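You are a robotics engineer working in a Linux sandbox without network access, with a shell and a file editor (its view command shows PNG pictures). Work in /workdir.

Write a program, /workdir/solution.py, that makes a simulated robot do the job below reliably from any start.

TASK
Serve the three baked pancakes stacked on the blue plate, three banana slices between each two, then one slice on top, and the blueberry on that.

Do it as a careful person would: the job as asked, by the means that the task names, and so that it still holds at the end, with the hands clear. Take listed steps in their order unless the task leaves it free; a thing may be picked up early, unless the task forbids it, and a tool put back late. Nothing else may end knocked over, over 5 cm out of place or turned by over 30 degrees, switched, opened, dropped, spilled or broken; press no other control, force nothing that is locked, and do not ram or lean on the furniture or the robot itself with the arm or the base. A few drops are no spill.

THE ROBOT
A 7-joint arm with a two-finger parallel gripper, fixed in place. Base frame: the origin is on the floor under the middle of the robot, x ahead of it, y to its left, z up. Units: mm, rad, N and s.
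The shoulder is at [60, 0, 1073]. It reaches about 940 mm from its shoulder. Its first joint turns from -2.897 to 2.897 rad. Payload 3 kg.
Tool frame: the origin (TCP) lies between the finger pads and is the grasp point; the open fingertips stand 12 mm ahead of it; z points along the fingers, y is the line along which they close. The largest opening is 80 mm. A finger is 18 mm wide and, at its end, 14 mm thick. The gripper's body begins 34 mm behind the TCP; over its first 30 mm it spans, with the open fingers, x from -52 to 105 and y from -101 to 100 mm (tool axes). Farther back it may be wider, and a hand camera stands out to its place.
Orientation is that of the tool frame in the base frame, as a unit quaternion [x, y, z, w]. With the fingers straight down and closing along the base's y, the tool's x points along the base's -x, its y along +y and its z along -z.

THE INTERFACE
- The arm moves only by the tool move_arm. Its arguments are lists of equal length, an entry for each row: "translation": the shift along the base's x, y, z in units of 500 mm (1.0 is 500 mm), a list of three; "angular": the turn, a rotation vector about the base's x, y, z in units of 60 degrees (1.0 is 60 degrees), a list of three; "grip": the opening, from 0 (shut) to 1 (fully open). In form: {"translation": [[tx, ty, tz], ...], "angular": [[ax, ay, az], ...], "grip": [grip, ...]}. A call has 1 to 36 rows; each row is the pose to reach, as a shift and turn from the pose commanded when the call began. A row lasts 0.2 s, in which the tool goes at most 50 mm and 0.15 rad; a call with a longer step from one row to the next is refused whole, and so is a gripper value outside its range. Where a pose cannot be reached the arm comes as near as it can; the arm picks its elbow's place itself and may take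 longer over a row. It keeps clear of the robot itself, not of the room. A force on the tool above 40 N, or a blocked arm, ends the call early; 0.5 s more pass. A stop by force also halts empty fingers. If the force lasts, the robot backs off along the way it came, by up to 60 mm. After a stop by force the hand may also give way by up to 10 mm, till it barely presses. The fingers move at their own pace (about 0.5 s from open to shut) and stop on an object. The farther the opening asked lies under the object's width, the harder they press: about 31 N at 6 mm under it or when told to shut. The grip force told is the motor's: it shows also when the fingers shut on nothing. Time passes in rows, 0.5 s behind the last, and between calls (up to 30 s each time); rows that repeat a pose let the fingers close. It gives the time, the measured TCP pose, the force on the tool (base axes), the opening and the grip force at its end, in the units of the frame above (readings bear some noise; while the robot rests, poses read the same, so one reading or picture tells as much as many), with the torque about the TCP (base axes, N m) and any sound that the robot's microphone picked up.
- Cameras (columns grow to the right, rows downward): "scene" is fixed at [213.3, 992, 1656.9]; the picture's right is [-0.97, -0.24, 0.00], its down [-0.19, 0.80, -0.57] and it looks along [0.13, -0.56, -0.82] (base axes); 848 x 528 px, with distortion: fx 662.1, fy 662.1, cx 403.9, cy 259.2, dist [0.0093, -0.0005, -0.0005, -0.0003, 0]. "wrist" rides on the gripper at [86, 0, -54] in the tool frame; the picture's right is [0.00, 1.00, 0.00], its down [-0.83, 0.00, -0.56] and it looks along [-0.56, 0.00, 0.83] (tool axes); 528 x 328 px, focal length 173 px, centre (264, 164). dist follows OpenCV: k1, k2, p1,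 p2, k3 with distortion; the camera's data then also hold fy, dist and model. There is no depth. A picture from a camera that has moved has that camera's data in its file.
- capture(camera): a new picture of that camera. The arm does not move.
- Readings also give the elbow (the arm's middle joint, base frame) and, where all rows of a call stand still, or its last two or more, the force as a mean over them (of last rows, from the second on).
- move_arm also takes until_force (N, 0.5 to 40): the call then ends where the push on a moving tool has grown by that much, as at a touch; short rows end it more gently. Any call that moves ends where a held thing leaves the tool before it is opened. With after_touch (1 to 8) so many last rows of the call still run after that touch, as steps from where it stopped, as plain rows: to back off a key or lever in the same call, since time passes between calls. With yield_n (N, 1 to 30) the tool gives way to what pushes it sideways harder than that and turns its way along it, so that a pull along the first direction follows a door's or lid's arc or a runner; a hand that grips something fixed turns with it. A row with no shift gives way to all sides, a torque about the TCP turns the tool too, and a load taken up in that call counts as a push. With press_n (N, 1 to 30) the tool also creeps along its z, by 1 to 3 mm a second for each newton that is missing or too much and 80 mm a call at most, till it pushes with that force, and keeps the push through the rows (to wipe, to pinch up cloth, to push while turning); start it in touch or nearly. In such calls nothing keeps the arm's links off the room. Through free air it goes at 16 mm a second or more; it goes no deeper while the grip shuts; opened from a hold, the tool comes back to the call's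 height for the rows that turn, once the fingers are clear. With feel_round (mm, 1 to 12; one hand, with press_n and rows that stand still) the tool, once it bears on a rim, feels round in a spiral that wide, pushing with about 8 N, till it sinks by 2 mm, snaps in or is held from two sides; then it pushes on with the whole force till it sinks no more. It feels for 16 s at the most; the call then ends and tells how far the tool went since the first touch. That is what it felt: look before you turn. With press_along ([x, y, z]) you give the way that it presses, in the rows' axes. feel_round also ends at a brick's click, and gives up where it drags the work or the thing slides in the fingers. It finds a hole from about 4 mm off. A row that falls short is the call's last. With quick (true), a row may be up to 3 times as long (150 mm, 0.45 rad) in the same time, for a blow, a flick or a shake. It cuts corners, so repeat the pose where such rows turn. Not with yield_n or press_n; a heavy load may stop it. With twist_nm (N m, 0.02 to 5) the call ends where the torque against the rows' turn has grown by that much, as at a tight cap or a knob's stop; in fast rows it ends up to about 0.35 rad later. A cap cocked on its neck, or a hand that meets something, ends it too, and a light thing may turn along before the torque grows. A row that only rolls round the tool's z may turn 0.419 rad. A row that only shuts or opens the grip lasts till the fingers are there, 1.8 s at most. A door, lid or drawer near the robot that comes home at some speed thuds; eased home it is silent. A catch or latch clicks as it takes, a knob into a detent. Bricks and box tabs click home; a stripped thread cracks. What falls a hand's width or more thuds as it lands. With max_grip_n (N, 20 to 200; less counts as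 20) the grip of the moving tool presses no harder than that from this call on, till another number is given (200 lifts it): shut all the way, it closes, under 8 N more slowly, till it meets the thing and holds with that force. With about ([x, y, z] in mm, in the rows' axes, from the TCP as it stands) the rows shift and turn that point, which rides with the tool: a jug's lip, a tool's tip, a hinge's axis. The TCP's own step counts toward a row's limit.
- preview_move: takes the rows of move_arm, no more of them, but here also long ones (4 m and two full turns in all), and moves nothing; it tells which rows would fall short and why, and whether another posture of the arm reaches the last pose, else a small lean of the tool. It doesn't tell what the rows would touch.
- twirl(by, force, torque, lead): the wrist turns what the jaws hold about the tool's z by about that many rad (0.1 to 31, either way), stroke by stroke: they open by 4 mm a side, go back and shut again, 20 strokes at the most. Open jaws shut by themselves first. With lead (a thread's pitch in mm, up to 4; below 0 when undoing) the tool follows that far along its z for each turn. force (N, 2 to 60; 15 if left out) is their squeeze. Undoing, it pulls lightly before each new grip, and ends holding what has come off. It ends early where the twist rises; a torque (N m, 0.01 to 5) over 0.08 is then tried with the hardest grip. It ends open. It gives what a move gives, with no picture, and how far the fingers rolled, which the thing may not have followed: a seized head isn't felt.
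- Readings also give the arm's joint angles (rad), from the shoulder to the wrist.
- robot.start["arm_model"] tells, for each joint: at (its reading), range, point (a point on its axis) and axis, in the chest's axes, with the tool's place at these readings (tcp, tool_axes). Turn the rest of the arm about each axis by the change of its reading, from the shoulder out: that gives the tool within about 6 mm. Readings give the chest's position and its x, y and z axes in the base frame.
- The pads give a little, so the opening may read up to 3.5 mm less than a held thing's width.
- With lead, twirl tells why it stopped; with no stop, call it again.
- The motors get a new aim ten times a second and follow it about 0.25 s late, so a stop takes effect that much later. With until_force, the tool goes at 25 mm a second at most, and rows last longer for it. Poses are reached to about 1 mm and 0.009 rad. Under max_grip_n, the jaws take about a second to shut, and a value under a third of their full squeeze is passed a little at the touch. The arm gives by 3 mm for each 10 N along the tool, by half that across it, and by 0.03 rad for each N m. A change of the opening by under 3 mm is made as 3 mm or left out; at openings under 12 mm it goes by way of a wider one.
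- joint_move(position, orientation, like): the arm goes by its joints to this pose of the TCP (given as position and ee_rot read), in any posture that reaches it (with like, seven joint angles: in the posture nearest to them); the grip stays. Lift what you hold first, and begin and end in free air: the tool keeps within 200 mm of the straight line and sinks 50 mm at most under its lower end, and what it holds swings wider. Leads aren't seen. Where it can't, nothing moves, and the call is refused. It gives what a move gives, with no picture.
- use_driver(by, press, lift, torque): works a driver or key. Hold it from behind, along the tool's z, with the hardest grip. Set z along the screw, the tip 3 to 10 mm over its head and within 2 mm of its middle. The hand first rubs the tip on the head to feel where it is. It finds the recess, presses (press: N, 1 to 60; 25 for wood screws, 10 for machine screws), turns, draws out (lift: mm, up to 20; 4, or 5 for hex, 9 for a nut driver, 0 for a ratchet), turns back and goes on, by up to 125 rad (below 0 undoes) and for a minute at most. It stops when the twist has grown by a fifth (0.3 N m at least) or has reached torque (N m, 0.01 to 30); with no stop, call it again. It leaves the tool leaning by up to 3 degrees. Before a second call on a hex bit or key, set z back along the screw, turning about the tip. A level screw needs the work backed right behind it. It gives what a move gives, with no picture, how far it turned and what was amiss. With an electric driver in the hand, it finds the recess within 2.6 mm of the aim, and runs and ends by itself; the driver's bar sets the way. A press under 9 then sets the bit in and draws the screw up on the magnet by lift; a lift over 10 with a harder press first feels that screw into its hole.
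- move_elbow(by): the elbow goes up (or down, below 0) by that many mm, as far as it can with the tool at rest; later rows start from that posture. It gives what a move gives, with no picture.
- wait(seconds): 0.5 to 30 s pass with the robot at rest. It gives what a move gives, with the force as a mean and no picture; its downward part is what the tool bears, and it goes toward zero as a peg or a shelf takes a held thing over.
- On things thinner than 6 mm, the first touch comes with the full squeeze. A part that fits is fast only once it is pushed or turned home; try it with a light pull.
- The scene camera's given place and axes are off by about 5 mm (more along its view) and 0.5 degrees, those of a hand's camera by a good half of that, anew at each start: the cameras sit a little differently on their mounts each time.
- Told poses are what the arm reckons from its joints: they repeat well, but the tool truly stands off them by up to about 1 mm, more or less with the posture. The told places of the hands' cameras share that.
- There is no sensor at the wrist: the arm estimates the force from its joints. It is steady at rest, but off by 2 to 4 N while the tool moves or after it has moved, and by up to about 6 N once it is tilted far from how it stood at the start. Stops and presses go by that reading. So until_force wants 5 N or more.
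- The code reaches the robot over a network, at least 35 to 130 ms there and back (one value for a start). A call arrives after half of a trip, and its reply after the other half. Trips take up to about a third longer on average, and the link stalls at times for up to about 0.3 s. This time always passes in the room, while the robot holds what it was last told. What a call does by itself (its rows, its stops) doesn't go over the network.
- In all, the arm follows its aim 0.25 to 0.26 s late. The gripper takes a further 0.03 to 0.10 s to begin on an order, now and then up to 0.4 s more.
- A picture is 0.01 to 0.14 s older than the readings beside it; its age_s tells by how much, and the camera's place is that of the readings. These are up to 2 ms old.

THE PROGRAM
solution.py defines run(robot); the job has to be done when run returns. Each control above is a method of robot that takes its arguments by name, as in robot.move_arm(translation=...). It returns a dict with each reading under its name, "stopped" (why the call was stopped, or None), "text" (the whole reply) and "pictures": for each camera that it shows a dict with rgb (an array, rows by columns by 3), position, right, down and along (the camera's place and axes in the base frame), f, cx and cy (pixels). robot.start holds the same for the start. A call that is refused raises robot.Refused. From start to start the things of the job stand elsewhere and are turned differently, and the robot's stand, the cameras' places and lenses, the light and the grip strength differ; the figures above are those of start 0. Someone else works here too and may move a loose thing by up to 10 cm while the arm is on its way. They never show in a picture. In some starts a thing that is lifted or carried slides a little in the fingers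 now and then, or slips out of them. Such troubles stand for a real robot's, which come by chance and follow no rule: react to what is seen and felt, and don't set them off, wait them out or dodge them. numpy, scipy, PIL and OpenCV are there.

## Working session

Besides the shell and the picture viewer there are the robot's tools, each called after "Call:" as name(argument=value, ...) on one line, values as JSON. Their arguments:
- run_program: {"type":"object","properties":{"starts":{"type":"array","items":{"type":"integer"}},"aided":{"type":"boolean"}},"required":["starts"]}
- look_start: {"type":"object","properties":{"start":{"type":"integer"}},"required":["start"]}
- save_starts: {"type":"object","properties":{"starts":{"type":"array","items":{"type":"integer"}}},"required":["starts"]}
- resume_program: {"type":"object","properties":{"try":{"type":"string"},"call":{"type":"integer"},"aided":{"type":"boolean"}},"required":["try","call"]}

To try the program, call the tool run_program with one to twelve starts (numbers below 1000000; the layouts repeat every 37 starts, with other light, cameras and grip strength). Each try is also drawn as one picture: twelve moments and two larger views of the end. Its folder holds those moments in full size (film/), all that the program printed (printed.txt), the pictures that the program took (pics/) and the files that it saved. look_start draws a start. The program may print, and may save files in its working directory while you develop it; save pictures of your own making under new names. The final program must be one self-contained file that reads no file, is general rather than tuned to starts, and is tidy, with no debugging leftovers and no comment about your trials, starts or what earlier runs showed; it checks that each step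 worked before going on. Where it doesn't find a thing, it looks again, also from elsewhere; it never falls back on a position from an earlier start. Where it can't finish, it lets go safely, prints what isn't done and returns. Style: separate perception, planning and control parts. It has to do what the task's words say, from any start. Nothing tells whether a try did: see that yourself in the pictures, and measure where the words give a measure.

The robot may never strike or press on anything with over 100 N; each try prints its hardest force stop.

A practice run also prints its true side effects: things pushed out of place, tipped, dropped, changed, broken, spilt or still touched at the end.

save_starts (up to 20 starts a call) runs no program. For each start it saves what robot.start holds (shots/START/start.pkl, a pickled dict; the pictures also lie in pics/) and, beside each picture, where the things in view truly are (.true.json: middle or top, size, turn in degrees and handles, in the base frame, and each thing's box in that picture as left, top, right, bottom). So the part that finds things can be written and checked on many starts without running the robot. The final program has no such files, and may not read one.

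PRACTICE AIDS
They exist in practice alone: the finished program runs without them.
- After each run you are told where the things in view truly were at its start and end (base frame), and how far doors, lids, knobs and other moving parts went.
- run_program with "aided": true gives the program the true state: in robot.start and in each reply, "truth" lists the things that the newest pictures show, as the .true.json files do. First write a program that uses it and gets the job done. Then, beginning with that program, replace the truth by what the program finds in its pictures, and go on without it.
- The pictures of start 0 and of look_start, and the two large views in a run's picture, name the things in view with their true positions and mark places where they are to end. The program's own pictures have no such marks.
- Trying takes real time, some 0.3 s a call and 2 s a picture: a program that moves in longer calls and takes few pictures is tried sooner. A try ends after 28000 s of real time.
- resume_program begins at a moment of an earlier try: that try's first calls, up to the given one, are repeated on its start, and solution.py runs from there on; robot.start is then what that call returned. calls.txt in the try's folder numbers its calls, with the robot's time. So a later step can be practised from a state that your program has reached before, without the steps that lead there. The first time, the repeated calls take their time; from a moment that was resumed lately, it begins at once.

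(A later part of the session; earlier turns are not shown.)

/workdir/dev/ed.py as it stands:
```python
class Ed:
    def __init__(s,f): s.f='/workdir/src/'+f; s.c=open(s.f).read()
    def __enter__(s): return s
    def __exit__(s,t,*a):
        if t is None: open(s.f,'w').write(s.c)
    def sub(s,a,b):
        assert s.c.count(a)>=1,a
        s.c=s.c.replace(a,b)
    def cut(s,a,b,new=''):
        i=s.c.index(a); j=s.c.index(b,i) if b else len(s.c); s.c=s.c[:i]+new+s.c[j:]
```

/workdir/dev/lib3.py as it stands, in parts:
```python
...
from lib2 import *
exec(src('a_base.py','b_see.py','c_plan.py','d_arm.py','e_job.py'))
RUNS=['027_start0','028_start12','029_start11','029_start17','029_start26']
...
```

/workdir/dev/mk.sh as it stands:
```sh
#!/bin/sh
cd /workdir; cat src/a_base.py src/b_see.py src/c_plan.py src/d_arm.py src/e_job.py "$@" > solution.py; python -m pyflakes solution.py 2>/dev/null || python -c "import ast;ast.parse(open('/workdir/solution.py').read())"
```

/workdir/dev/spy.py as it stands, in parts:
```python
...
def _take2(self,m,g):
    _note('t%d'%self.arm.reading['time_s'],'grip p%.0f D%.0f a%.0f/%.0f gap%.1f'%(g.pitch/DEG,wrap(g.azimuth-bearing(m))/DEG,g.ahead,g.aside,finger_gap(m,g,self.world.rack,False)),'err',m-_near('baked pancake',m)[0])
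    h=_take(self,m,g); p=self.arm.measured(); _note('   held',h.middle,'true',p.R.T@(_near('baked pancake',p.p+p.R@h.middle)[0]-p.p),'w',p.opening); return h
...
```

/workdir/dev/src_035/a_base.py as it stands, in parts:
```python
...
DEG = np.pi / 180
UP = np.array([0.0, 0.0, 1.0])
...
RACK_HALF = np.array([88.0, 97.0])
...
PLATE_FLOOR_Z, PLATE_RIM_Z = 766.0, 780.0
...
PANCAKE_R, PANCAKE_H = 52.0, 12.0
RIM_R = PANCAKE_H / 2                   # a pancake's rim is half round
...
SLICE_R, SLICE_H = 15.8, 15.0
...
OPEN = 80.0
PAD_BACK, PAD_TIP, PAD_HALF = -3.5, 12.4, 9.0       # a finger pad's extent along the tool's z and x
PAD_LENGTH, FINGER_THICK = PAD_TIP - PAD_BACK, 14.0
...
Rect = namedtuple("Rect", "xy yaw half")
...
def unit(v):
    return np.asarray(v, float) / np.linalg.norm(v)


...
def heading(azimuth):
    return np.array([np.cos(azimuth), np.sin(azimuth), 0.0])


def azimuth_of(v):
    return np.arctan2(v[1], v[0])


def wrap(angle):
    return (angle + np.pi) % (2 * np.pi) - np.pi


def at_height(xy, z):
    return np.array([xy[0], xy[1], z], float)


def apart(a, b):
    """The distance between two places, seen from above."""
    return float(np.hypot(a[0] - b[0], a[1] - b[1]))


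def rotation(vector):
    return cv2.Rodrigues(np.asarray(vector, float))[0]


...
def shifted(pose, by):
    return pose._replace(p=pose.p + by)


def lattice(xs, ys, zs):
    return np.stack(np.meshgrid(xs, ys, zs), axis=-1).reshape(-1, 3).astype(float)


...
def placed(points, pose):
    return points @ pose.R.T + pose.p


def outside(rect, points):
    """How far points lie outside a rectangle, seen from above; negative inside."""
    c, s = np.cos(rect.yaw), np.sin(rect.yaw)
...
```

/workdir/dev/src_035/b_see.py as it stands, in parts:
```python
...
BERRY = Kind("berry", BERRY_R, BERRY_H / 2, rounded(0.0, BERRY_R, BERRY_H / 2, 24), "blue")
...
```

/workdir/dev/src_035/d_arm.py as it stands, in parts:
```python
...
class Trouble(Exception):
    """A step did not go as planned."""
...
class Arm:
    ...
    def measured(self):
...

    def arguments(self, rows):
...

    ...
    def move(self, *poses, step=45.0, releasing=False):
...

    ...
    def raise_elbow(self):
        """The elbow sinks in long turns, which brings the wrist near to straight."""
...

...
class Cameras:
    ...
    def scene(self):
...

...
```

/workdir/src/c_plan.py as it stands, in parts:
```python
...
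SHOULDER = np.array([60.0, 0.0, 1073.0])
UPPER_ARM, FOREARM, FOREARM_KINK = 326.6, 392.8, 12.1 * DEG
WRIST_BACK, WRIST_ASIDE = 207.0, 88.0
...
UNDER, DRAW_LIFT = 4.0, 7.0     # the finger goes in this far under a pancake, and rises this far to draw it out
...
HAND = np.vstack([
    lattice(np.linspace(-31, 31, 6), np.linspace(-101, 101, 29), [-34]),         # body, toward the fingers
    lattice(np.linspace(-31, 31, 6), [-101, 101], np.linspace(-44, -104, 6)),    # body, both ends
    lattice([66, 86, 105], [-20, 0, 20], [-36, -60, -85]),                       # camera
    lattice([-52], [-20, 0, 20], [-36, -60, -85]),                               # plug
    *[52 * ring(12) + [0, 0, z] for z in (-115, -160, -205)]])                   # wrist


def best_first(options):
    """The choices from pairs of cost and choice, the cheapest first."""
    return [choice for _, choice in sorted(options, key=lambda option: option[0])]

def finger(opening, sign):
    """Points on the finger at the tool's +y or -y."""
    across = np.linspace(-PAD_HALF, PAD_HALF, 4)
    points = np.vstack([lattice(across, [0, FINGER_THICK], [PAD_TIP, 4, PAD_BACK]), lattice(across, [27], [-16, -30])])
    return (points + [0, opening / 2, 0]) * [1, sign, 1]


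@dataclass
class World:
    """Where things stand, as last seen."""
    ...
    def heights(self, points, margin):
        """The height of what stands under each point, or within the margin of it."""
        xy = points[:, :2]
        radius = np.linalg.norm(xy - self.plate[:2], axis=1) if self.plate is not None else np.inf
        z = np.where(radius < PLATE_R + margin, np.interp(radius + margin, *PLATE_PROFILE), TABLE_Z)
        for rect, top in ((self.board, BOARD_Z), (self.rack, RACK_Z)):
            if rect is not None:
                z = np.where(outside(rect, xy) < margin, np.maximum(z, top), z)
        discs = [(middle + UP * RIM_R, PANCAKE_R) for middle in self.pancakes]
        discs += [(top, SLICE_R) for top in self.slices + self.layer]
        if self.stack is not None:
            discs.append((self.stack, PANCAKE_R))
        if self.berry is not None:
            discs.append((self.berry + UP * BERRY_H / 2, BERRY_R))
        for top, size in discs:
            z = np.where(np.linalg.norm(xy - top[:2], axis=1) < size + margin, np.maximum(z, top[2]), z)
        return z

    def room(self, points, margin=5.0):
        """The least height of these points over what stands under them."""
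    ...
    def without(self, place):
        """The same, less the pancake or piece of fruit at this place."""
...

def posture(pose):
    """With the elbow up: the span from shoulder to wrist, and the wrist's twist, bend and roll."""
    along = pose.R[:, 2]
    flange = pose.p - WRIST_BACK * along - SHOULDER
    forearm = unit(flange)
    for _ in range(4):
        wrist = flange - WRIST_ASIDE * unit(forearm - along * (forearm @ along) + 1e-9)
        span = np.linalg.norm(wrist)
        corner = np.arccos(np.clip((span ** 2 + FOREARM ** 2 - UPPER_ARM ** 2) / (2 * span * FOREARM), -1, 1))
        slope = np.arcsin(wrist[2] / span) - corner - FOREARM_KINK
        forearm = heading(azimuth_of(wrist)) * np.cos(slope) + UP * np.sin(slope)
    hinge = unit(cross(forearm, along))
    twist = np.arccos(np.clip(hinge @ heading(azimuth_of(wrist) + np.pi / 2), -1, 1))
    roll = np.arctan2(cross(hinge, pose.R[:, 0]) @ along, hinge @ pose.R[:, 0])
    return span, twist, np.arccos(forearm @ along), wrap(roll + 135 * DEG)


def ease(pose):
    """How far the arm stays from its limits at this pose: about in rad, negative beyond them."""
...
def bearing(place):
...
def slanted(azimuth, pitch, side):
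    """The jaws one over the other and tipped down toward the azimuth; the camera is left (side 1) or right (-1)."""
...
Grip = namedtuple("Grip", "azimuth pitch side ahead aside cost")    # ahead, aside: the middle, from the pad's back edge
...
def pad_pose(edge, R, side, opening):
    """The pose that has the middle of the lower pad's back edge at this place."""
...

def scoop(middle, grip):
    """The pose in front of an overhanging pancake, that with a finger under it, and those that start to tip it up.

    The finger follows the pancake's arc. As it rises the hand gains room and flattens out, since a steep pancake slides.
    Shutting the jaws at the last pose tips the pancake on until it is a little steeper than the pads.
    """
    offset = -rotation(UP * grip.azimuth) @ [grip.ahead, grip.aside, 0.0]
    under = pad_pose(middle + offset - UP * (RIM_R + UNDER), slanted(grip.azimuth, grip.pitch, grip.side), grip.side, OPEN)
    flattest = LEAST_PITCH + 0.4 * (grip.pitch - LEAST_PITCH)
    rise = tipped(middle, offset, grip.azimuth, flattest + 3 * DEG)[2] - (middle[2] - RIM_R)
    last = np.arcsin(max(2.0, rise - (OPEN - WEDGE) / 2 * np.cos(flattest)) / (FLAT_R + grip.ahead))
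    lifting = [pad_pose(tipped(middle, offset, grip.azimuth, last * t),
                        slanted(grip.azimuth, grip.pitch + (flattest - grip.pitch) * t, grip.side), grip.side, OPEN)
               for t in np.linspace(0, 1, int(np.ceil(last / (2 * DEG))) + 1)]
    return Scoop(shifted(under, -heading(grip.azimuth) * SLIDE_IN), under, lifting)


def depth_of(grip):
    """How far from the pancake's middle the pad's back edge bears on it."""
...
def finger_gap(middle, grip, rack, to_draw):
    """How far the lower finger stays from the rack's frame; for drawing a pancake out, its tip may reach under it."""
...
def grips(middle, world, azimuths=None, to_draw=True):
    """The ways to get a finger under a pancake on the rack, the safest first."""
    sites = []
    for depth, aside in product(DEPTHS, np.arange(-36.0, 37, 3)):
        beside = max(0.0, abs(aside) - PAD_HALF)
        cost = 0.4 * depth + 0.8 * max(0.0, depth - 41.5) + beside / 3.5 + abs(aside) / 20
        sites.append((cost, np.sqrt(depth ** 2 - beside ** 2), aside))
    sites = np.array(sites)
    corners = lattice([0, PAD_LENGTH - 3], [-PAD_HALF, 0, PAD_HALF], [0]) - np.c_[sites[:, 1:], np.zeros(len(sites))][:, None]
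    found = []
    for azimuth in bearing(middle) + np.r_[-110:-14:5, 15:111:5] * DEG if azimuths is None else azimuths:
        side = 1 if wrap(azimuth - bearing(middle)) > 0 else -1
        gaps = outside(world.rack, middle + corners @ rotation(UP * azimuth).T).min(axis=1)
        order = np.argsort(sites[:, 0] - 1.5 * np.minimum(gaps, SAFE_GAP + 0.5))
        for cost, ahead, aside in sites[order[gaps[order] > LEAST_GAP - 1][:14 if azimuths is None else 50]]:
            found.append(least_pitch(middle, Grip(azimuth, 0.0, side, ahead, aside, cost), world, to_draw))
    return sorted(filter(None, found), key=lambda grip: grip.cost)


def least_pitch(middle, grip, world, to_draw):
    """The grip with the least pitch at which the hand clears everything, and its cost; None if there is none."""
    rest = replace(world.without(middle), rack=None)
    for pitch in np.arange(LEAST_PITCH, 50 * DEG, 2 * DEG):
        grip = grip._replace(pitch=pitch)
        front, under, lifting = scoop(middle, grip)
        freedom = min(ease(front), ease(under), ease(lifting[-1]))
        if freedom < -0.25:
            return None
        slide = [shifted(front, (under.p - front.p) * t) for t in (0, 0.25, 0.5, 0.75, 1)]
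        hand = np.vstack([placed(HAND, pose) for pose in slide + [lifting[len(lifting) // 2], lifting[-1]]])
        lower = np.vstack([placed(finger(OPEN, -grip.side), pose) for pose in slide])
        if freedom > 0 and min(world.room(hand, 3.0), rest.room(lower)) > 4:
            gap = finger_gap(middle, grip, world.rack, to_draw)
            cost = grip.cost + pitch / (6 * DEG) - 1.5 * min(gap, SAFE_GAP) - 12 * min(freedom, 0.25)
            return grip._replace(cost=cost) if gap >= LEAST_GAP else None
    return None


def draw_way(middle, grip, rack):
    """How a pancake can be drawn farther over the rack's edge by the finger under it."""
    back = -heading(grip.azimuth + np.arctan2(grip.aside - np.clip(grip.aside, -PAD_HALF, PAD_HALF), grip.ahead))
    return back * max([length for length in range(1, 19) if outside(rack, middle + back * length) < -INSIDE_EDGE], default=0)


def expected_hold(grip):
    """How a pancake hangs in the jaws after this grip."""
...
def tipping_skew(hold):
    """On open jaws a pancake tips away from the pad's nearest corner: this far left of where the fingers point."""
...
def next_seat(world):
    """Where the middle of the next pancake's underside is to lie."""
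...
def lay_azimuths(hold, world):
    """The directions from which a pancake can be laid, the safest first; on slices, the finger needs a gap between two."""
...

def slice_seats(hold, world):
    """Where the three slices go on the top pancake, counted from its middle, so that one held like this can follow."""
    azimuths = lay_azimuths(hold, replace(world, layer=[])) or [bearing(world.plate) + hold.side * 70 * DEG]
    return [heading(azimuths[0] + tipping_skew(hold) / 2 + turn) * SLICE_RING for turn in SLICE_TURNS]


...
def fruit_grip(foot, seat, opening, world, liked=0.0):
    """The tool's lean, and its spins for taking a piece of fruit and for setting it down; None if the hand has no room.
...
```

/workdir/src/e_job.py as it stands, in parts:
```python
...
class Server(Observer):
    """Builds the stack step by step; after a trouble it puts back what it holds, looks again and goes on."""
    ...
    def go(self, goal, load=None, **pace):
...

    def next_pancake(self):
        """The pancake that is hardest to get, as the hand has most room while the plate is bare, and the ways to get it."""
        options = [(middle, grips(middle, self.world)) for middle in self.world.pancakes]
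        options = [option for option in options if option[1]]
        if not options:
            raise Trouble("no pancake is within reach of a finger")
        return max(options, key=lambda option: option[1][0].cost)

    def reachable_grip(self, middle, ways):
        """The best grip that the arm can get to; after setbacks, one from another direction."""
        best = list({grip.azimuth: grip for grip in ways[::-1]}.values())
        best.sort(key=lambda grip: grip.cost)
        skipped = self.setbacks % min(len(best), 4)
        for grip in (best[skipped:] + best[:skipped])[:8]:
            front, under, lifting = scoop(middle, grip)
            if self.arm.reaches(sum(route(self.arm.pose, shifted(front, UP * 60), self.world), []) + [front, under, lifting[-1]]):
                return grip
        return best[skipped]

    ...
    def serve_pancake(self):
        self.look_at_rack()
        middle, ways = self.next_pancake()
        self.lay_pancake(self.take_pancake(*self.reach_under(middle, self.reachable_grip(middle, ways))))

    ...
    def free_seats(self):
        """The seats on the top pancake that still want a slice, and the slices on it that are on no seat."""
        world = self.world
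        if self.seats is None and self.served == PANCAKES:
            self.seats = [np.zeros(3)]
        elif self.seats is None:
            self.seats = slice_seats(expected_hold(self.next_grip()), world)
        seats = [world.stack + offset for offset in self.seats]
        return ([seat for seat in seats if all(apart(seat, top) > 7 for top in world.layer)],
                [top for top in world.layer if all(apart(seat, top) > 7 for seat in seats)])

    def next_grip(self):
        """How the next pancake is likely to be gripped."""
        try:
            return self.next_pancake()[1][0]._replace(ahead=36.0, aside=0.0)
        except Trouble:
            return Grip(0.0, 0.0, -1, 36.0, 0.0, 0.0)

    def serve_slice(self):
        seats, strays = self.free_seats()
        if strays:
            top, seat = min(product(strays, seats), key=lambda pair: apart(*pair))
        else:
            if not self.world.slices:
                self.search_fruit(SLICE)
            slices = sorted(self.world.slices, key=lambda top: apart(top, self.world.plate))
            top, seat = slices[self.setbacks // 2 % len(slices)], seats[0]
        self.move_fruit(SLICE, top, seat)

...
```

```bash
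cd /workdir/dev; ls ../shots/1 ../shots/1/* | head; python - <<'EOF'
import json,glob
print(json.load(open(glob.glob('/workdir/shots/1/**/*scene.true.json',recursive=True)[0])))
EOF
grep -n "def layout\|def " lib1.py lib0.py | head -20
```

```text
../shots/1/start.pkl

../shots/1:
pics
start.pkl

../shots/1/pics:
000_scene.json
000_scene.png
000_scene.true.json
{'time_s': 0.0, 'things': [{'name': 'baked pancake', 'centre': [331.0, 745.0, 821.0], 'size': [104.0, 104.0, 12.0], 'yaw': -29.0, 'tilt': 0, 'foot_top_z': [815.0, 827.0], 'box': [550, 321, 626, 388]}, {'name': 'baked pancake', 'centre': [425.0, 692.0, 821.0], 'size': [104.0, 104.0, 12.0], 'yaw': 41.0, 'tilt': 0, 'foot_top_z': [815.0, 827.0], 'box': [472, 323, 548, 390]}, {'name': 'baked pancake', 'centre': [493.0, 796.0, 821.0], 'size': [104.0, 104.0, 12.0], 'yaw': 111.0, 'tilt': 0, 'foot_top_z': [815.0, 827.0], 'box': [477, 404, 561, 484]}, {'name': 'banana slice', 'centre': [619.0, 242.0, 779.0], 'size': [32.0, 32.0, 15.0], 'yaw': -26.0, 'tilt': 0, 'foot_top_z': [772.0, 787.0], 'box': [248, 215, 269, 234]}, {'name': 'banana slice', 'centre': [678.0, 213.0, 779.0], 'size': [32.0, 32.0, 15.0], 'yaw': 5.0, 'tilt': 0, 'foot_top_z': [772.0, 787.0], 'box': [210, 218, 230, 236]}, {'name': 'banana slice', 'centre': [737.0, 184.0, 779.0], 'size': [32.0, 32.0, 15.0], 'yaw': 36.0, 'tilt': 0, 'foot_top_z': [772.0, 787.0], 'box': [170, 221, 191, 240]}, {'name': 'banana slice', 'centre': [649.0, 305.0, 779.0], 'size': [32.0, 32.0, 15.0], 'yaw': 67.0, 'tilt': 0, 'foot_top_z': [772.0, 787.0], 'box': [246, 246, 266, 265]}, {'name': 'banana slice', 'centre': [708.0, 276.0, 779.0], 'size': [32.0, 32.0, 15.0], 'yaw': 98.0, 'tilt': 0, 'foot_top_z': [772.0, 787.0], 'box': [205, 248, 227, 268]}, {'name': 'banana slice', 'centre': [768.0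, 247.0, 779.0], 'size': [32.0, 32.0, 15.0], 'yaw': 129.0, 'tilt': 0, 'foot_top_z': [772.0, 787.0], 'box': [164, 252, 186, 272]}, {'name': 'banana slice', 'centre': [768.0, 323.0, 779.0], 'size': [32.0, 32.0, 15.0], 'yaw': 160.0, 'tilt': 0, 'foot_top_z': [772.0, 787.0], 'box': [180, 283, 202, 304]}, {'name': 'blueberry', 'centre': [707.0, 352.0, 778.0], 'size': [18.0, 17.0, 13.0], 'yaw': -26.0, 'tilt': 0, 'foot_top_z': [772.0, 785.0], 'box': [229, 285, 241, 296]}, {'name': 'blue plate', 'centre': [514.0, 493.0, 770.0], 'size': [220.0, 217.0, 20.0], 'yaw': -34.0, 'tilt': 0, 'foot_top_z': [760.0, 780.0], 'box': [313, 247, 454, 362]}, {'name': 'fruit board', 'centre': [708.0, 276.0, 766.0], 'size': [200.0, 220.0, 12.0], 'yaw': -26.0, 'tilt': 0, 'foot_top_z': [760.0, 772.0], 'box': [145, 210, 280, 325]}]}
lib1.py:4:    def __init__(s,robot):
lib1.py:6:    def sync(s):
lib1.py:8:    def rows(s,rows,**kw):
lib1.py:18:    def line(s,a,b,step=30,turn=0.1,n=1):
lib1.py:22:    def go(s,p=None,R=None,w=None,step=30,turn=0.1,n=1,hold=0,**kw):
lib1.py:25:    def jump(s,p,R,like=None):
lib1.py:29:    def rep(s,tag=''):
lib1.py:32:    def snap(s,tag,cams=('scene',),names=('baked pancake',)):
lib1.py:40:def truth(o,name):
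lib1.py:44:def tip_pose(L,az,pitch,side,w,back=0):
lib1.py:48:def tilted(az,th,psi,side):
lib1.py:50:def pad_pose(B,R,side,w,zb=-3.5):
lib1.py:53:def grid(A,lo):
lib1.py:55:def inhand(A,tag):
lib1.py:62:def pick(A,c,az,th,psi,side,rB=41,gap=12.6):
lib1.py:70:    def at(f):
lib1.py:81:def clearance(pose,side,plate):
lib1.py:85:def lay(A,T,zs,az,psi,side,plate,rB=46,droop=D(7.5),over=1.5,verbose=True,margin=4,short=6,nrow=8):
lib1.py:87:    def at(f): return piv+h*6*f+rodr(a,f)@(-h*(46+rB)-UP*6)
lib1.py:113:def leaning(p,lean=None):
```

```bash
cd /workdir/dev; cat > lay.py <<'EOF'
from lib3 import *
def layout(s):
    T=json.load(open(f'/workdir/shots/{s}/pics/000_scene.true.json'))['things']; g=lambda n:[t for t in T if t['name']==n]
    P=[np.array(t['centre']) for t in g('baked pancake')]
    if len(P)<3: return None
    a=azimuth_of(P[1]-P[0]); rack=Rect((np.mean(P,0)-rotation(UP*a)@[62/3,-98/3,0])[:2],a,RACK_HALF)
    b=g('fruit board')[0]
    return World(plate=at_height(g('blue plate')[0]['centre'],779),rack=rack,board=Rect(np.array(b['centre'][:2]),b['yaw']*DEG,np.array([101,111.])),pancakes=P,
        slices=[at_height(t['centre'],787) for t in g('banana slice')],berry=np.array(g('blueberry')[0]['centre']))
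if __name__=='__main__':
    for s in range(27):
        w=layout(s)
        if w is None: print(s,'hidden'); continue
        f=lambda p:'%3.0f@%3.0f'%(apart(p,SHOULDER),bearing(p)/DEG)
        G=grips(w.pancakes[2],w)
        print('%2d rack'%s,f(w.rack.xy),'yaw%4.0f'%((w.rack.yaw-bearing(w.rack.xy))/DEG),'plate',f(w.plate),'gap%4.0f'%(outside(w.rack,w.plate)-110),'board',f(w.board.xy),'far',f(w.pancakes[2]),
          len(G),G and 'D%.0f p%.0f a%.0f/%.0f c%.1f'%(wrap(G[0].azimuth-bearing(w.pancakes[2]))/DEG,G[0].pitch/DEG,G[0].ahead,G[0].aside,G[0].cost))
EOF
python lay.py
```

```text
Traceback (most recent call last):
  File "/workdir/dev/lay.py", line 12, in <module>
    w=layout(s)
  File "/workdir/dev/lay.py", line 7, in layout
    b=g('fruit board')[0]
      ~~~~~~~~~~~~~~~~^^^
IndexError: list index out of range
```

```bash
cd /workdir/dev; python - <<'EOF'
s=open('lay.py').read()
s=s.replace("    b=g('fruit board')[0]\n","    S=[np.array(t['centre']) for t in g('banana slice')]\n    if len(S)<7 or not g('blueberry') or not g('blue plate'): return None\n    b=dict(centre=S[4],yaw=azimuth_of(S[5]-S[3])/DEG)\n")
open('lay.py','w').write(s)
EOF
python lay.py
```

```text
 0 rack 753@ 73 yaw-116 plate 711@ 53 gap  62 board 757@ 30 far 775@ 67 207 D70 p41 a42/0 c13.7
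 1 rack 859@ 66 yaw -95 plate 670@ 47 gap  67 board 704@ 23 far 906@ 61 0 []
 2 rack 728@ 80 yaw-123 plate 662@ 60 gap  42 board 615@ 36 far 741@ 74 226 D60 p39 a42/0 c13.4
 3 rack 558@ 75 yaw-139 plate 532@ 42 gap  80 board 683@ 21 far 550@ 66 236 D45 p41 a42/0 c13.7
 4 rack 815@ 77 yaw-123 plate 676@ 56 gap  99 board 633@ 30 far 828@ 71 181 D60 p41 a42/0 c13.7
 5 rack 711@ 82 yaw-114 plate 592@ 63 gap  45 board 705@ 33 far 736@ 76 210 D70 p41 a42/0 c13.7
 6 rack 699@ 88 yaw-119 plate 643@ 65 gap  78 board 528@ 38 far 716@ 82 242 D65 p41 a42/0 c13.7
 7 rack 800@ 76 yaw-113 plate 648@ 56 gap  79 board 730@ 32 far 825@ 71 164 D60 p31 a42/9 c14.0
 8 rack 728@ 72 yaw-122 plate 710@ 53 gap  34 board 791@ 32 far 742@ 66 227 D60 p39 a42/0 c13.4
 9 rack 878@ 73 yaw-123 plate 677@ 59 gap  63 board 663@ 37 far 890@ 68 37 D40 p41 a44/9 c19.1
10 rack 860@ 84 yaw-121 plate 794@ 63 gap 103 board 703@ 40 far 873@ 79 104 D45 p41 a42/9 c15.8
11 rack 803@ 65 yaw -99 plate 608@ 46 gap  63 board 675@ 21 far 845@ 61 76 D40 p21 a36/30 c18.7
12 rack 721@ 75 yaw -93 plate 712@ 50 gap 106 board 690@ 28 far 770@ 70 176 D80 p31 a42/9 c14.2
13 rack 811@ 73 yaw-112 plate 740@ 54 gap  65 board 729@ 30 far 838@ 68 149 D55 p41 a41/12 c15.1
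14 rack 786@ 84 yaw-123 plate 686@ 62 gap  98 board 731@ 36 far 797@ 78 195 D60 p41 a42/0 c13.7
15 rack 830@ 86 yaw-119 plate 621@ 71 gap  56 board 516@ 41 far 847@ 80 104 D45 p31 a42/12 c15.7
16 rack 791@ 78 yaw-133 plate 602@ 60 gap  84 board 525@ 29 far 789@ 72 181 D50 p41 a42/0 c13.7
17 rack 754@ 73 yaw -92 plate 714@ 49 gap 102 board 762@ 25 far 805@ 69 110 D65 p27 a43/18 c17.2
18 rack 826@ 74 yaw-122 plate 700@ 57 gap  55 board 684@ 27 far 839@ 68 166 D60 p41 a42/0 c13.7
19 rack 801@ 87 yaw-157 plate 653@ 66 gap  75 board 635@ 42 far 767@ 82 257 D40 p41 a42/-9 c14.1
20 rack 829@ 80 yaw-132 plate 649@ 63 gap  76 board 648@ 36 far 829@ 74 181 D50 p41 a42/0 c13.7
21 rack 604@ 77 yaw-128 plate 596@ 51 gap  48 board 549@ 21 far 611@ 70 249 D60 p41 a42/0 c13.7
22 rack 743@ 74 yaw-146 plate 673@ 53 gap  46 board 601@ 28 far 723@ 68 246 D40 p41 a42/0 c13.7
23 rack 713@ 65 yaw-137 plate 596@ 41 gap  93 board 637@ 12 far 706@ 59 238 D50 p41 a42/0 c13.7
24 rack 860@ 78 yaw-123 plate 777@ 62 gap  42 board 664@ 36 far 873@ 73 101 D45 p39 a42/9 c16.3
25 rack 759@ 70 yaw-108 plate 688@ 52 gap  38 board 689@ 29 far 790@ 64 191 D75 p41 a42/0 c13.7
26 rack 815@ 84 yaw-100 plate 769@ 62 gap 102 board 618@ 41 far 857@ 79 101 D50 p35 a41/18 c17.7
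```

```bash
cd /workdir/dev; cat > t13.py <<'EOF'
from lay import *
w=layout(1); m=w.pancakes[2]
for D in range(15,66,5):
    az=bearing(m)+D*DEG; out=[]
    for depth in (41.5,43.5,45.5,47.5):
        best=None
        for aside in np.arange(-48,49,3.):
            b=max(0,abs(aside)-9)
            if b>=depth: continue
            g=Grip(az,21*DEG,1,np.sqrt(depth**2-b**2),aside,0)
            for p in np.arange(21,50,2)*DEG:
                g=g._replace(pitch=p); f,u,l=scoop(m,g)
                hand=np.vstack([placed(HAND,q) for q in (f,u,l[-1])])
                if w.room(hand,3.)>4: break
            gap=finger_gap(m,g,w.rack,True)
            if gap>=2.5:
                e=min(ease(f),ease(u),ease(l[-1]))
                if best is None or abs(aside)<abs(best[1]): best=(e,aside,g.ahead,p/DEG,posture(u)[0],posture(u)[2])
        out.append('e%5.2f a%3.0f/%2.0f p%.0f s%.0f b%.2f'%(best[0],best[1],best[2],*best[3:]) if best else ' '*31)
    print(D,' | '.join(out))
EOF
python t13.py
```

```text
15 e-0.20 a 30/36 p49 s726 b0.52 | e-0.20 a 30/38 p49 s724 b0.52 | e-0.20 a 30/40 p49 s722 b0.52 | e-0.19 a 30/43 p49 s720 b0.52
20 e-0.21 a 30/36 p49 s731 b0.57 | e-0.14 a 27/40 p49 s726 b0.57 | e-0.11 a 27/42 p49 s724 b0.57 | e-0.09 a 27/44 p49 s722 b0.57
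25 e-0.16 a 27/37 p45 s728 b0.57 | e-0.18 a 24/41 p49 s729 b0.62 | e-0.16 a 24/43 p49 s727 b0.62 | e-0.10 a 21/46 p49 s723 b0.62
30 e-0.06 a 30/36 p21 s721 b0.56 | e-0.05 a 30/38 p21 s720 b0.56 | e-0.02 a 27/42 p21 s718 b0.56 | e 0.01 a 27/44 p21 s716 b0.56
35 e-0.08 a 30/36 p21 s722 b0.66 | e-0.06 a 27/40 p21 s721 b0.66 | e-0.03 a 24/43 p21 s719 b0.66 | e-0.02 a 24/45 p21 s718 b0.66
40 e-0.21 a 30/36 p21 s731 b0.76 | e-0.14 a 27/40 p21 s726 b0.76 | e-0.08 a 24/43 p21 s722 b0.76 | e-0.05 a 21/46 p21 s720 b0.76
45 e-0.31 a 27/37 p21 s738 b0.86 | e-0.25 a 24/41 p21 s734 b0.86 | e-0.19 a 21/44 p21 s730 b0.86 | e-0.14 a 18/47 p21 s726 b0.86
50 e-0.49 a 27/37 p21 s751 b0.96 | e-0.38 a 21/42 p21 s743 b0.96 | e-0.33 a 18/45 p21 s739 b0.96 | e-0.27 a 15/47 p21 s736 b0.96
55 e-0.68 a 27/37 p21 s764 b1.05 | e-0.58 a 21/42 p21 s757 b1.05 | e-0.53 a 18/45 p21 s753 b1.05 | e-0.43 a 12/47 p21 s747 b1.05
60 e-0.89 a 27/37 p21 s779 b1.15 | e-0.75 a 18/43 p21 s769 b1.15 | e-0.70 a 15/45 p21 s765 b1.15 | e-0.61 a  9/48 p21 s759 b1.15
65 e-1.48 a 42/25 p49 s820 b1.13 | e-0.98 a 18/43 p21 s785 b1.24 | e-0.89 a 12/45 p21 s779 b1.24 | e-0.80 a  6/48 p21 s773 b1.24
```

```bash
cd /workdir; cat > dev/x1.py <<'EOF'
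np.set_printoptions(precision=2,suppress=True,linewidth=170)
def run(robot):
    s=Server(robot); arm=s.arm
    m=np.array([493,796,821.])
    s.world=World(plate=np.array([514,493,779.]),rack=Rect(np.array([414.5,782.3]),-29*DEG,RACK_HALF),pancakes=[m,np.array([425,692,821.]),np.array([331,745,821.])])
    for D in (25,32,40):
        g=Grip(bearing(m)+D*DEG,21*DEG,1,36,30,0)
        f,u,l=scoop(m,g); up=UP*60; rad=heading(bearing(m))
        s.go(shifted(f,up-rad*10)); arm.raise_elbow()
        out=[]
        for d in range(-6,26,3):
            p=shifted(u,rad*d); r=robot.preview_move(**arm.arguments([shifted(f,rad*(d-10)),shifted(f,rad*d),p]))
            out.append('%.0f%s'%(posture(p)[0],'x' if 'would fall short' in r else ''))
        print(D,*out)
        for d in (0,6,12):
            p=shifted(u,rad*d+up)
            p=shifted(p,rad*(posture(shifted(u,rad*d))[0]-posture(p)[0]))
            try: arm.move(p,step=10); print('  span %.0f'%posture(p)[0],arm.measured().p-p.p,np.array(arm.reading['joint angles']))
            except Trouble as t: print('  span %.0f'%posture(p)[0],t,arm.measured().p-p.p,np.array(arm.reading['joint angles'])); break
EOF
sh dev/mk.sh dev/x1.py
```

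```text
(no output)
```

Call:
run_program(starts=[1], aided=true)

```text
start 1: the program ran to its end; ended at 25 s after 46 calls; force stops 0; side effects: none; picture: runs/041_start1/film.png
truly, at the start (base frame, mm): baked pancake middle [331.0, 745.0, 821.0], turned -29.0 degrees; baked pancake middle [425.0, 692.0, 821.0], turned 41.0 degrees; baked pancake middle [493.0, 796.0, 821.0], turned 111.0 degrees; banana slice middle [619.0, 242.0, 779.0], turned -26.0 degrees; banana slice middle [678.0, 213.0, 779.0], turned 5.0 degrees; banana slice middle [737.0, 184.0, 779.0], turned 36.0 degrees; banana slice middle [649.0, 305.0, 779.0], turned 67.0 degrees; banana slice middle [708.0, 276.0, 779.0], turned 98.0 degrees; banana slice middle [768.0, 247.0, 779.0], turned 129.0 degrees; banana slice middle [768.0, 323.0, 779.0], turned 160.0 degrees; blueberry middle [707.0, 352.0, 778.0], turned -26.0 degrees; blue plate middle [514.0, 493.0, 770.0], turned -34.0 degrees; fruit board middle [708.0, 276.0, 766.0], turned -26.0 degrees
truly, at the end (base frame, mm): baked pancake middle [331.0, 745.0, 821.0], turned -29.0 degrees; baked pancake middle [425.0, 692.0, 821.0], turned 41.0 degrees; baked pancake middle [493.0, 796.0, 821.0], turned 111.0 degrees; banana slice middle [619.0, 242.0, 779.0], turned -26.0 degrees; banana slice middle [678.0, 213.0, 779.0], turned 5.0 degrees; banana slice middle [737.0, 184.0, 779.0], turned 36.0 degrees; banana slice middle [649.0, 305.0, 779.0], turned 67.0 degrees; banana slice middle [708.0, 276.0, 779.0], turned 98.0 degrees; banana slice middle [768.0, 247.0, 779.0], turned 129.0 degrees; banana slice middle [768.0, 323.0, 779.0], turned 160.0 degrees; blueberry middle [707.0, 352.0, 778.0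], turned -26.0 degrees; blue plate middle [514.0, 493.0, 770.0], turned -34.0 degrees; pancake rack middle [415.0, 783.0, 787.0], turned -29.0 degrees
25 717 719 720 722 722 723 722 724 727x 730x 733x
  span 719 [-0.11  0.16 -0.49] [ 1.03  1.25 -0.02  0.76  1.66  0.46 -0.26]
  span 720 [-0.39  0.37  0.11] [ 1.03  1.27 -0.03  0.74  1.65  0.46 -0.24]
  span 721 [0.27 0.38 0.51] [ 1.04  1.3  -0.05  0.69  1.63  0.46 -0.2 ]
32 719 720 721 720 723 726x 729x 732x 735x 738x 741x
  span 719 [-0.33 -0.16  0.41] [ 1.01  1.31 -0.06  0.68  1.57  0.61 -0.19]
  span 721 [-0.15  0.58  0.11] [ 1.01  1.37 -0.08  0.58  1.54  0.62 -0.13]
  span 726 a pose was out of reach [-4.41 -4.89 -0.49] [ 1.01  1.47 -0.12  0.42  1.49  0.64 -0.03]
40 725x 728x 731x 734x 737x 740x 742x 745x 748x 751x 754x
  span 731 a pose was out of reach [ -3.23 -11.23   0.41] [ 0.97  1.45 -0.11  0.44  1.47  0.8  -0.09]
```

```bash
cd /workdir/dev; python - <<'EOF'
from ed import Ed
with Ed('c_plan.py') as e:
    e.cut('def posture(pose):','    hinge = unit(','''def posture(pose):
    """The span from shoulder to wrist with the arm stretched, and the wrist's twist, bend and roll with the elbow up."""
    along = pose.R[:, 2]
    flange = pose.p - WRIST_BACK * along - SHOULDER
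    forearm, spans = unit(flange), []
    for folded in (0, 0, 1, 1, 1):
        wrist = flange - WRIST_ASIDE * unit(forearm - along * (forearm @ along) + 1e-9)
        span = np.linalg.norm(wrist)
        corner = np.arccos(np.clip((span ** 2 + FOREARM ** 2 - UPPER_ARM ** 2) / (2 * span * FOREARM), -1, 1))
        slope = np.arcsin(wrist[2] / span) - folded * corner - FOREARM_KINK
        forearm, spans = heading(azimuth_of(wrist)) * np.cos(slope) + UP * np.sin(slope), spans + [span]
''')
    e.sub("    return span, twist,","    return spans[2], twist,")
EOF
python - <<'EOF'
from lay import *
m=np.array([493,796,821.])
for D in (25,32,40):
    g=Grip(bearing(m)+D*DEG,21*DEG,1,36,30,0); f,u,l=scoop(m,g)
    print(D,*['%.0f'%posture(shifted(u,heading(bearing(m))*d))[0] for d in range(-6,26,3)])
EOF
python lay.py | cut -c1-3,66-
```

```text
25 703 706 709 712 715 718 721 724 727 730 733
32 711 714 717 720 723 726 729 732 735 738 740
40 725 728 731 734 737 739 742 745 748 751 754
 0 75@ 67 207 D70 p41 a42/0 c13.7
 1 06@ 61 8 D25 p21 a34/33 c22.0
 2 41@ 74 214 D60 p39 a42/0 c13.4
 3 50@ 66 236 D45 p41 a42/0 c13.7
 4 28@ 71 167 D60 p41 a42/0 c13.7
 5 36@ 76 203 D70 p41 a42/0 c13.7
 6 16@ 82 229 D65 p41 a42/0 c13.7
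 7 25@ 71 148 D60 p31 a42/9 c14.0
 8 42@ 66 220 D60 p39 a42/0 c13.4
 9 90@ 68 67 D30 p41 a41/18 c18.2
10 73@ 79 95 D45 p41 a42/9 c15.1
11 45@ 61 77 D55 p21 a42/21 c18.6
12 70@ 70 176 D80 p31 a42/9 c13.8
13 38@ 68 139 D55 p41 a41/12 c15.1
14 97@ 78 195 D60 p41 a42/0 c13.7
15 47@ 80 91 D45 p31 a42/12 c15.7
16 89@ 72 180 D50 p41 a42/0 c13.7
17 05@ 69 112 D70 p27 a43/15 c16.9
18 39@ 68 155 D60 p41 a42/0 c13.7
19 67@ 82 244 D40 p41 a42/-9 c14.1
20 29@ 74 173 D50 p41 a42/0 c13.7
21 11@ 70 238 D60 p41 a42/0 c13.7
22 23@ 68 233 D40 p41 a42/0 c13.7
23 06@ 59 237 D50 p41 a42/0 c13.7
24 73@ 73 98 D45 p39 a42/9 c15.4
25 90@ 64 191 D75 p41 a42/0 c13.7
26 57@ 79 103 D50 p35 a41/18 c16.8
```

```bash
cd /workdir/dev; nproc; cat > t14.py <<'EOF'
from lay import *
from multiprocessing import Pool
def one(a):
    dist,yaw,near=a
    b=70*DEG; R=rotation(UP*(b+yaw*DEG))
    c=SHOULDER+heading(b)*850
    for _ in range(5): c=c+heading(b)*(dist-apart(c+R@[62,50,0],SHOULDER))
    P=[at_height(c+R@[x,y,0],821) for x,y in((-54,-74),(54,-74),(62,50))]
    w=World(plate=at_height(SHOULDER+heading(b-18*DEG)*(apart(c,SHOULDER)-175),779),rack=Rect(c[:2],b+yaw*DEG,RACK_HALF),pancakes=P if near else P[2:])
    G=grips(P[2],w)
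    return '%3d '%len(G)+('D%2.0f p%.0f a%.0f/%2.0f'%(wrap(G[0].azimuth-bearing(P[2]))/DEG,G[0].pitch/DEG,G[0].ahead,G[0].aside) if G else ' '*14)
Y=(-90,-100,-110,-120,-135)
with Pool(4) as p:
  for near in(1,0):
    for dist in(890,900,910,920,930): print(dist,' | '.join(p.map(one,[(dist,y,near) for y in Y])))
EOF
python t14.py
```

```text
2
890  23 D30 p21 a34/33 |  53 D30 p21 a34/33 |  81 D30 p27 a37/27 |  84 D35 p31 a41/18 |  77 D35 p41 a42/ 9
900   9 D30 p21 a34/33 |  32 D25 p21 a34/33 |  57 D25 p27 a37/27 |  63 D30 p31 a40/21 |  53 D35 p41 a42/ 9
910   0                |  10 D25 p21 a34/33 |  19 D25 p27 a37/27 |  23 D30 p31 a42/18 |  10 D25 p41 a42/12
920   0                |   0                |   0                |   0                |   0               
930   0                |   0                |   0                |   0                |   0               
890  23 D30 p21 a34/33 |  53 D30 p21 a34/33 |  81 D30 p27 a37/27 |  84 D35 p31 a41/18 |  77 D35 p41 a42/ 9
900   9 D30 p21 a34/33 |  32 D25 p21 a34/33 |  57 D25 p27 a37/27 |  63 D30 p31 a40/21 |  54 D35 p41 a42/ 9
910   0                |  10 D25 p21 a34/33 |  19 D25 p27 a37/27 |  23 D30 p31 a42/18 |  11 D25 p41 a42/12
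920   0                |   0                |   0                |   0                |   0               
930   0                |   0                |   0                |   0                |   0               
```

```bash
cd /workdir/dev; cat > t15.py <<'EOF'
from lay import *
from multiprocessing import Pool
import time
def corners(r): return np.array([np.r_[r.xy+(rotation(UP*r.yaw)@np.r_[r.half*[a,b],0])[:2],0] for a in(-1,1) for b in(-1,1)])
def plan(w):
    log=[]; served=0
    def nextp():
        O=[(m,grips(m,w)) for m in w.pancakes]; O=[o for o in O if o[1]]
        return max(O,key=lambda o:o[1][0].cost) if O else None
    for k in range(3):
        o=nextp()
        if o is None: return 'NO GRIP %d'%k,log
        m,G=o; g=G[0]; w=w.without(m); w.pancakes.append(m)
        for _ in range(4):
            m2=m+draw_way(m,g,w.rack); w=w.without(m); m=m2; w.pancakes.append(m)
            G=grips(m,w,[g.azimuth],False)
            if not G: return 'NO REGRIP %d'%k,log
            g=G[0]
            if depth_of(g)<41: break
        else: return 'SHALLOW %d'%k,log
        w=w.without(m); h=expected_hold(g); log.append('p%.0f D%.0f a%.0f/%.0f'%(g.pitch/DEG,wrap(g.azimuth-bearing(m))/DEG,g.ahead,g.aside))
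        if not lay_azimuths(h,w): return 'NO LAY %d'%k,log
        w.stack,w.layer=next_seat(w)+UP*12,[]
        if k<2:
            o=nextp(); gg=o[1][0]._replace(ahead=36.,aside=0.) if o else Grip(0,0,-1,36.,0,0)
            seats=slice_seats(expected_hold(gg),w)
        else: seats=[np.zeros(3)]
        for s in seats:
            top=min(w.slices,key=lambda t:apart(t,w.plate)); w=w.without(top)
            if fruit_grip(top-UP*15,w.stack+s,42,w,-25*DEG) is None: return 'NO FRUIT %d'%k,log
            w.layer.append(w.stack+s+UP*15)
    b=w.berry; w=w.without(b)
    if fruit_grip(b-UP*6.5,w.layer[0],30,w,-25*DEG) is None: return 'NO BERRY',log
    return 'ok',log
def one(a):
    s,k=a; rng=np.random.default_rng(s*100+k); w=layout(s)
    while True:
        d=heading(rng.uniform(0,7))*rng.uniform(50,100)*(k>0); p=w.plate+d
        if outside(w.rack,p)>115 and outside(w.board,p)>112: break
    w.plate=p; r,log=plan(w)
    return s,k,r,'plate %.0f gap %.0f'%(apart(p,SHOULDER),outside(w.rack,p)-110),log
if __name__=='__main__':
    with Pool(2) as p:
        for r in p.imap(one,[(s,k) for s in range(27) for k in range(int(sys.argv[1]),int(sys.argv[2]))]):
            if r[2]!='ok' or len(sys.argv)>3: print(*r,flush=True)
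EOF
export OMP_NUM_THREADS=1; time timeout 570 python t15.py 0 1 v
```

```text
0 0 ok plate 711 gap 62 ['p41 D71 a34/0', 'p21 D-41 a34/6', 'p21 D-41 a34/3']
1 0 ok plate 670 gap 67 ['p21 D26 a33/18', 'p33 D-25 a34/6', 'p21 D-40 a34/9']
2 0 ok plate 662 gap 42 ['p37 D61 a34/-6', 'p21 D-46 a34/3', 'p21 D-41 a34/0']
3 0 ok plate 532 gap 80 ['p41 D46 a34/0', 'p21 D-61 a34/0', 'p21 D-51 a34/0']
4 0 ok plate 676 gap 99 ['p41 D61 a34/0', 'p21 D-41 a34/0', 'p21 D-41 a34/0']
5 0 ok plate 592 gap 45 ['p21 D-46 a34/9', 'p41 D71 a34/0', 'p21 D-41 a34/0']
6 0 ok plate 643 gap 78 ['p41 D66 a34/0', 'p21 D-46 a34/6', 'p21 D-46 a34/0']
7 0 ok plate 648 gap 79 ['p21 D-41 a34/9', 'p35 D61 a34/9', 'p21 D-41 a34/3']
8 0 ok plate 710 gap 34 ['p39 D61 a34/0', 'p21 D-46 a34/3', 'p21 D-41 a34/0']
9 0 ok plate 677 gap 63 ['p41 D31 a34/9', 'p21 D-41 a34/0', 'p21 D-40 a34/0']
10 0 ok plate 794 gap 103 ['p41 D46 a34/3', 'p21 D-41 a34/0', 'p21 D-35 a34/0']
11 0 ok plate 608 gap 63 ['p21 D56 a34/9', 'p21 D-40 a36/9', 'p21 D-40 a34/9']
12 0 ok plate 712 gap 106 ['p21 D45 a35/-12', 'p21 D-46 a36/9', 'p35 D81 a34/3']
13 0 ok plate 740 gap 65 ['p41 D56 a34/3', 'p21 D-41 a34/9', 'p21 D-41 a34/3']
14 0 ok plate 686 gap 98 ['p41 D61 a34/0', 'p21 D-41 a34/0', 'p21 D-41 a34/0']
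15 0 ok plate 621 gap 56 ['p35 D46 a34/6', 'p21 D-41 a34/3', 'p21 D-36 a34/0']
16 0 ok plate 602 gap 84 ['p41 D51 a34/0', 'p21 D-51 a34/0', 'p21 D-46 a34/0']
17 0 ok plate 714 gap 102 ['p27 D71 a34/6', 'p21 D45 a35/-12', 'p27 D-31 a34/3']
18 0 ok plate 700 gap 55 ['p41 D61 a34/0', 'p21 D-41 a34/0', 'p21 D-41 a34/0']
19 0 ok plate 653 gap 75 ['p41 D41 a34/0', 'p21 D-66 a34/-3', 'p21 D-71 a34/0']
20 0 ok plate 649 gap 76 ['p41 D51 a34/0', 'p21 D-51 a34/0', 'p21 D-41 a34/0']
21 0 ok plate 596 gap 48 ['p41 D61 a34/0', 'p21 D-46 a34/0', 'p21 D-46 a34/0']
22 0 ok plate 673 gap 46 ['p41 D41 a34/0', 'p21 D-61 a34/0', 'p21 D-66 a34/0']
23 0 ok plate 596 gap 93 ['p41 D51 a34/0', 'p21 D-56 a34/0', 'p21 D-51 a34/0']
24 0 ok plate 777 gap 42 ['p39 D46 a34/0', 'p21 D-41 a34/3', 'p21 D-40 a34/0']
25 0 ok plate 688 gap 38 ['p21 D-46 a34/9', 'p41 D76 a34/0', 'p21 D-41 a34/6']
real	9m30.007s
user	0m0.352s
sys	0m0.069s
```

```bash
cd /workdir/dev; python - <<'EOF'
from ed import Ed
with Ed('c_plan.py') as e:
    e.sub('''def scoop(middle, grip):''','''def pose_under(middle, grip):
    """The pose with the lower finger under a pancake's overhang."""
    edge = middle - rotation(UP * grip.azimuth) @ [grip.ahead, grip.aside, RIM_R + UNDER]
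    return pad_pose(edge, slanted(grip.azimuth, grip.pitch, grip.side), grip.side, OPEN)


def scoop(middle, grip):''')
    e.sub('''    offset = -rotation(UP * grip.azimuth) @ [grip.ahead, grip.aside, 0.0]
    under = pad_pose(middle + offset - UP * (RIM_R + UNDER), slanted(grip.azimuth, grip.pitch, grip.side), grip.side, OPEN)
''','''    offset, under = -rotation(UP * grip.azimuth) @ [grip.ahead, grip.aside, 0.0], pose_under(middle, grip)
''')
    e.sub('''        grip = grip._replace(pitch=pitch)
        front, under, lifting = scoop(middle, grip)
''','''        grip = grip._replace(pitch=pitch)
        if world.room(placed(HAND, pose_under(middle, grip)), 3.0) < 4:
            continue
        front, under, lifting = scoop(middle, grip)
''')
    e.sub('''def draw_way(''','''def next_pancake(world):
    """Of the pancakes that can be gripped now, the one that would be hardest to get beside a full stack, and its grips."""
    full = replace(world, stack=at_height(world.plate, PLATE_FLOOR_Z + 2 * (PANCAKE_H + SLICE_H)))
    for middle in sorted(world.pancakes, key=lambda middle: -min([grip.cost for grip in grips(middle, full)], default=np.inf)):
        ways = grips(middle, world)
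        if ways:
            return middle, ways
    return None, []


def draw_way(''')
with Ed('e_job.py') as e:
    e.cut("    def next_pancake(self):","    def reachable_grip(")
    e.sub('''        middle, ways = self.next_pancake()
''','''        middle, ways = next_pancake(self.world)
        if not ways:
            raise Trouble("no pancake is within reach of a finger")
''')
    e.cut("    def next_grip(self):","    def serve_slice(")
    e.sub("            self.seats = slice_seats(expected_hold(self.next_grip()), world)\n","            self.seats = slice_seats(world)\n")
with Ed('c_plan.py') as e:
    e.cut("def slice_seats(hold, world):","    azimuths = lay_azimuths(",'''def slice_seats(world):
    """Where the three slices go on the top pancake, counted from its middle, so that the next one can be laid on them."""
    side = next((grip.side for grip in next_pancake(world)[1]), -1)
    hold = expected_hold(Grip(0.0, 0.0, side, 36.0, 0.0, 0.0))
''')
    e.sub("heading(azimuths[0] + tipping_skew(hold) / 2 + turn)","heading(azimuths[0] + turn)")
s=open('t15.py').read()
a=s.index("    def nextp"); b=s.index("    for k in range(3)")
s=s[:a]+s[b:]
s=s.replace("""        o=nextp()
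        if o is None: return""","""        o=next_pancake(w)
        if not o[1]: return""").replace("""            o=nextp(); gg=o[1][0]._replace(ahead=36.,aside=0.) if o else Grip(0,0,-1,36.,0,0)
            seats=slice_seats(expected_hold(gg),w)""","            seats=slice_seats(w)")
open('t15.py','w').write(s)
EOF
export OMP_NUM_THREADS=1; python - <<'EOF'
from t15 import *
import cProfile,pstats
cProfile.run("print(one((5,0)))",'/tmp/p'); pstats.Stats('/tmp/p').sort_stats('cumtime').print_stats(22)
EOF
```

```text
(5, 0, 'ok', 'plate 592 gap 45', ['p21 D-46 a34/9', 'p41 D71 a34/0', 'p21 D-41 a34/0'])
Fri Dec 25 13:12:03 2026    /tmp/p

         34694134 function calls (34693979 primitive calls) in 44.115 seconds

   Ordered by: cumulative time
   List reduced from 188 to 22 due to restriction <22>

   ncalls  tottime  percall  cumtime  percall filename:lineno(function)
        1    0.000    0.000   44.162   44.162 {built-in method builtins.exec}
        1    0.000    0.000   44.162   44.162 <string>:1(<module>)
        1    0.000    0.000   44.162   44.162 /workdir/dev/t15.py:31(one)
        1    0.000    0.000   44.161   44.161 /workdir/dev/t15.py:5(plan)
       17    0.073    0.004   39.829    2.343 <string>:705(grips)
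     5402    0.371    0.000   39.642    0.007 <string>:724(least_pitch)
        5    0.000    0.000   38.993    7.799 <string>:745(next_pancake)
    35/26    0.001    0.000   26.103    1.004 {built-in method builtins.sorted}
        9    0.000    0.000   26.102    2.900 <string>:748(<lambda>)
    62784    0.170    0.000   20.791    0.000 <string>:536(room)
    62784    6.808    0.000   20.387    0.000 <string>:518(heights)
        2    0.000    0.000   14.047    7.024 <string>:869(slice_seats)
   988455    7.977    0.000    7.977    0.000 {method 'reduce' of 'numpy.ufunc' objects}
    41449    0.072    0.000    7.207    0.000 <string>:572(ease)
    41449    2.954    0.000    7.118    0.000 <string>:555(posture)
    70007    0.457    0.000    7.019    0.000 <string>:499(finger)
   123254    2.077    0.000    5.702    0.000 <string>:105(outside)
   140031    0.333    0.000    5.588    0.000 <string>:92(lattice)
    14878    0.353    0.000    4.886    0.000 <string>:673(scoop)
   136769    0.486    0.000    3.041    0.000 <string>:587(slanted)
```

```bash
cd /workdir/dev; python - <<'EOF'
from ed import Ed
with Ed('c_plan.py') as e:
    e.cut("def finger(opening, sign):","@dataclass",'''def finger(opening, sign):
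    """Points on the finger at the tool's +y or -y."""
    return (FINGER + [0, opening / 2, 0]) * [1, sign, 1]


''')
    e.sub('''for z in (-115, -160, -205)]])                   # wrist
''','''for z in (-115, -160, -205)]])                   # wrist
FINGER = np.vstack([
    lattice(np.linspace(-PAD_HALF, PAD_HALF, 4), [0, FINGER_THICK], [PAD_TIP, 4, PAD_BACK]),    # pad
    lattice(np.linspace(-PAD_HALF, PAD_HALF, 4), [27], [-16, -30])])                            # link
''')
    e.sub("np.linalg.norm(xy - self.plate[:2], axis=1) if","np.hypot(*(xy - self.plate[:2]).T) if")
    e.sub('''        for top, size in discs:
            z = np.where(np.linalg.norm(xy - top[:2], axis=1) < size + margin, np.maximum(z, top[2]), z)
''','''        (left, near), (right, far) = xy.min(axis=0) - margin, xy.max(axis=0) + margin
        for top, size in discs:
            if left - size < top[0] < right + size and near - size < top[1] < far + size:
                z = np.where(np.hypot(*(xy - top[:2]).T) < size + margin, np.maximum(z, top[2]), z)
''')
    e.sub("[:14 if azimuths is None else 50]","[:10 if azimuths is None else 50]")
EOF
export OMP_NUM_THREADS=1; (timeout 3400 python t15.py 1 5 > /tmp/mc1.txt 2>&1 &); cd ..; sed -i "s/t%d'%self.arm.reading\['time_s'\],'grip/t%d'%self.arm.reading['time_s'],'grip/" dev/spy.py; sh dev/mk.sh dev/spy.py
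```

```text
(no output)
```

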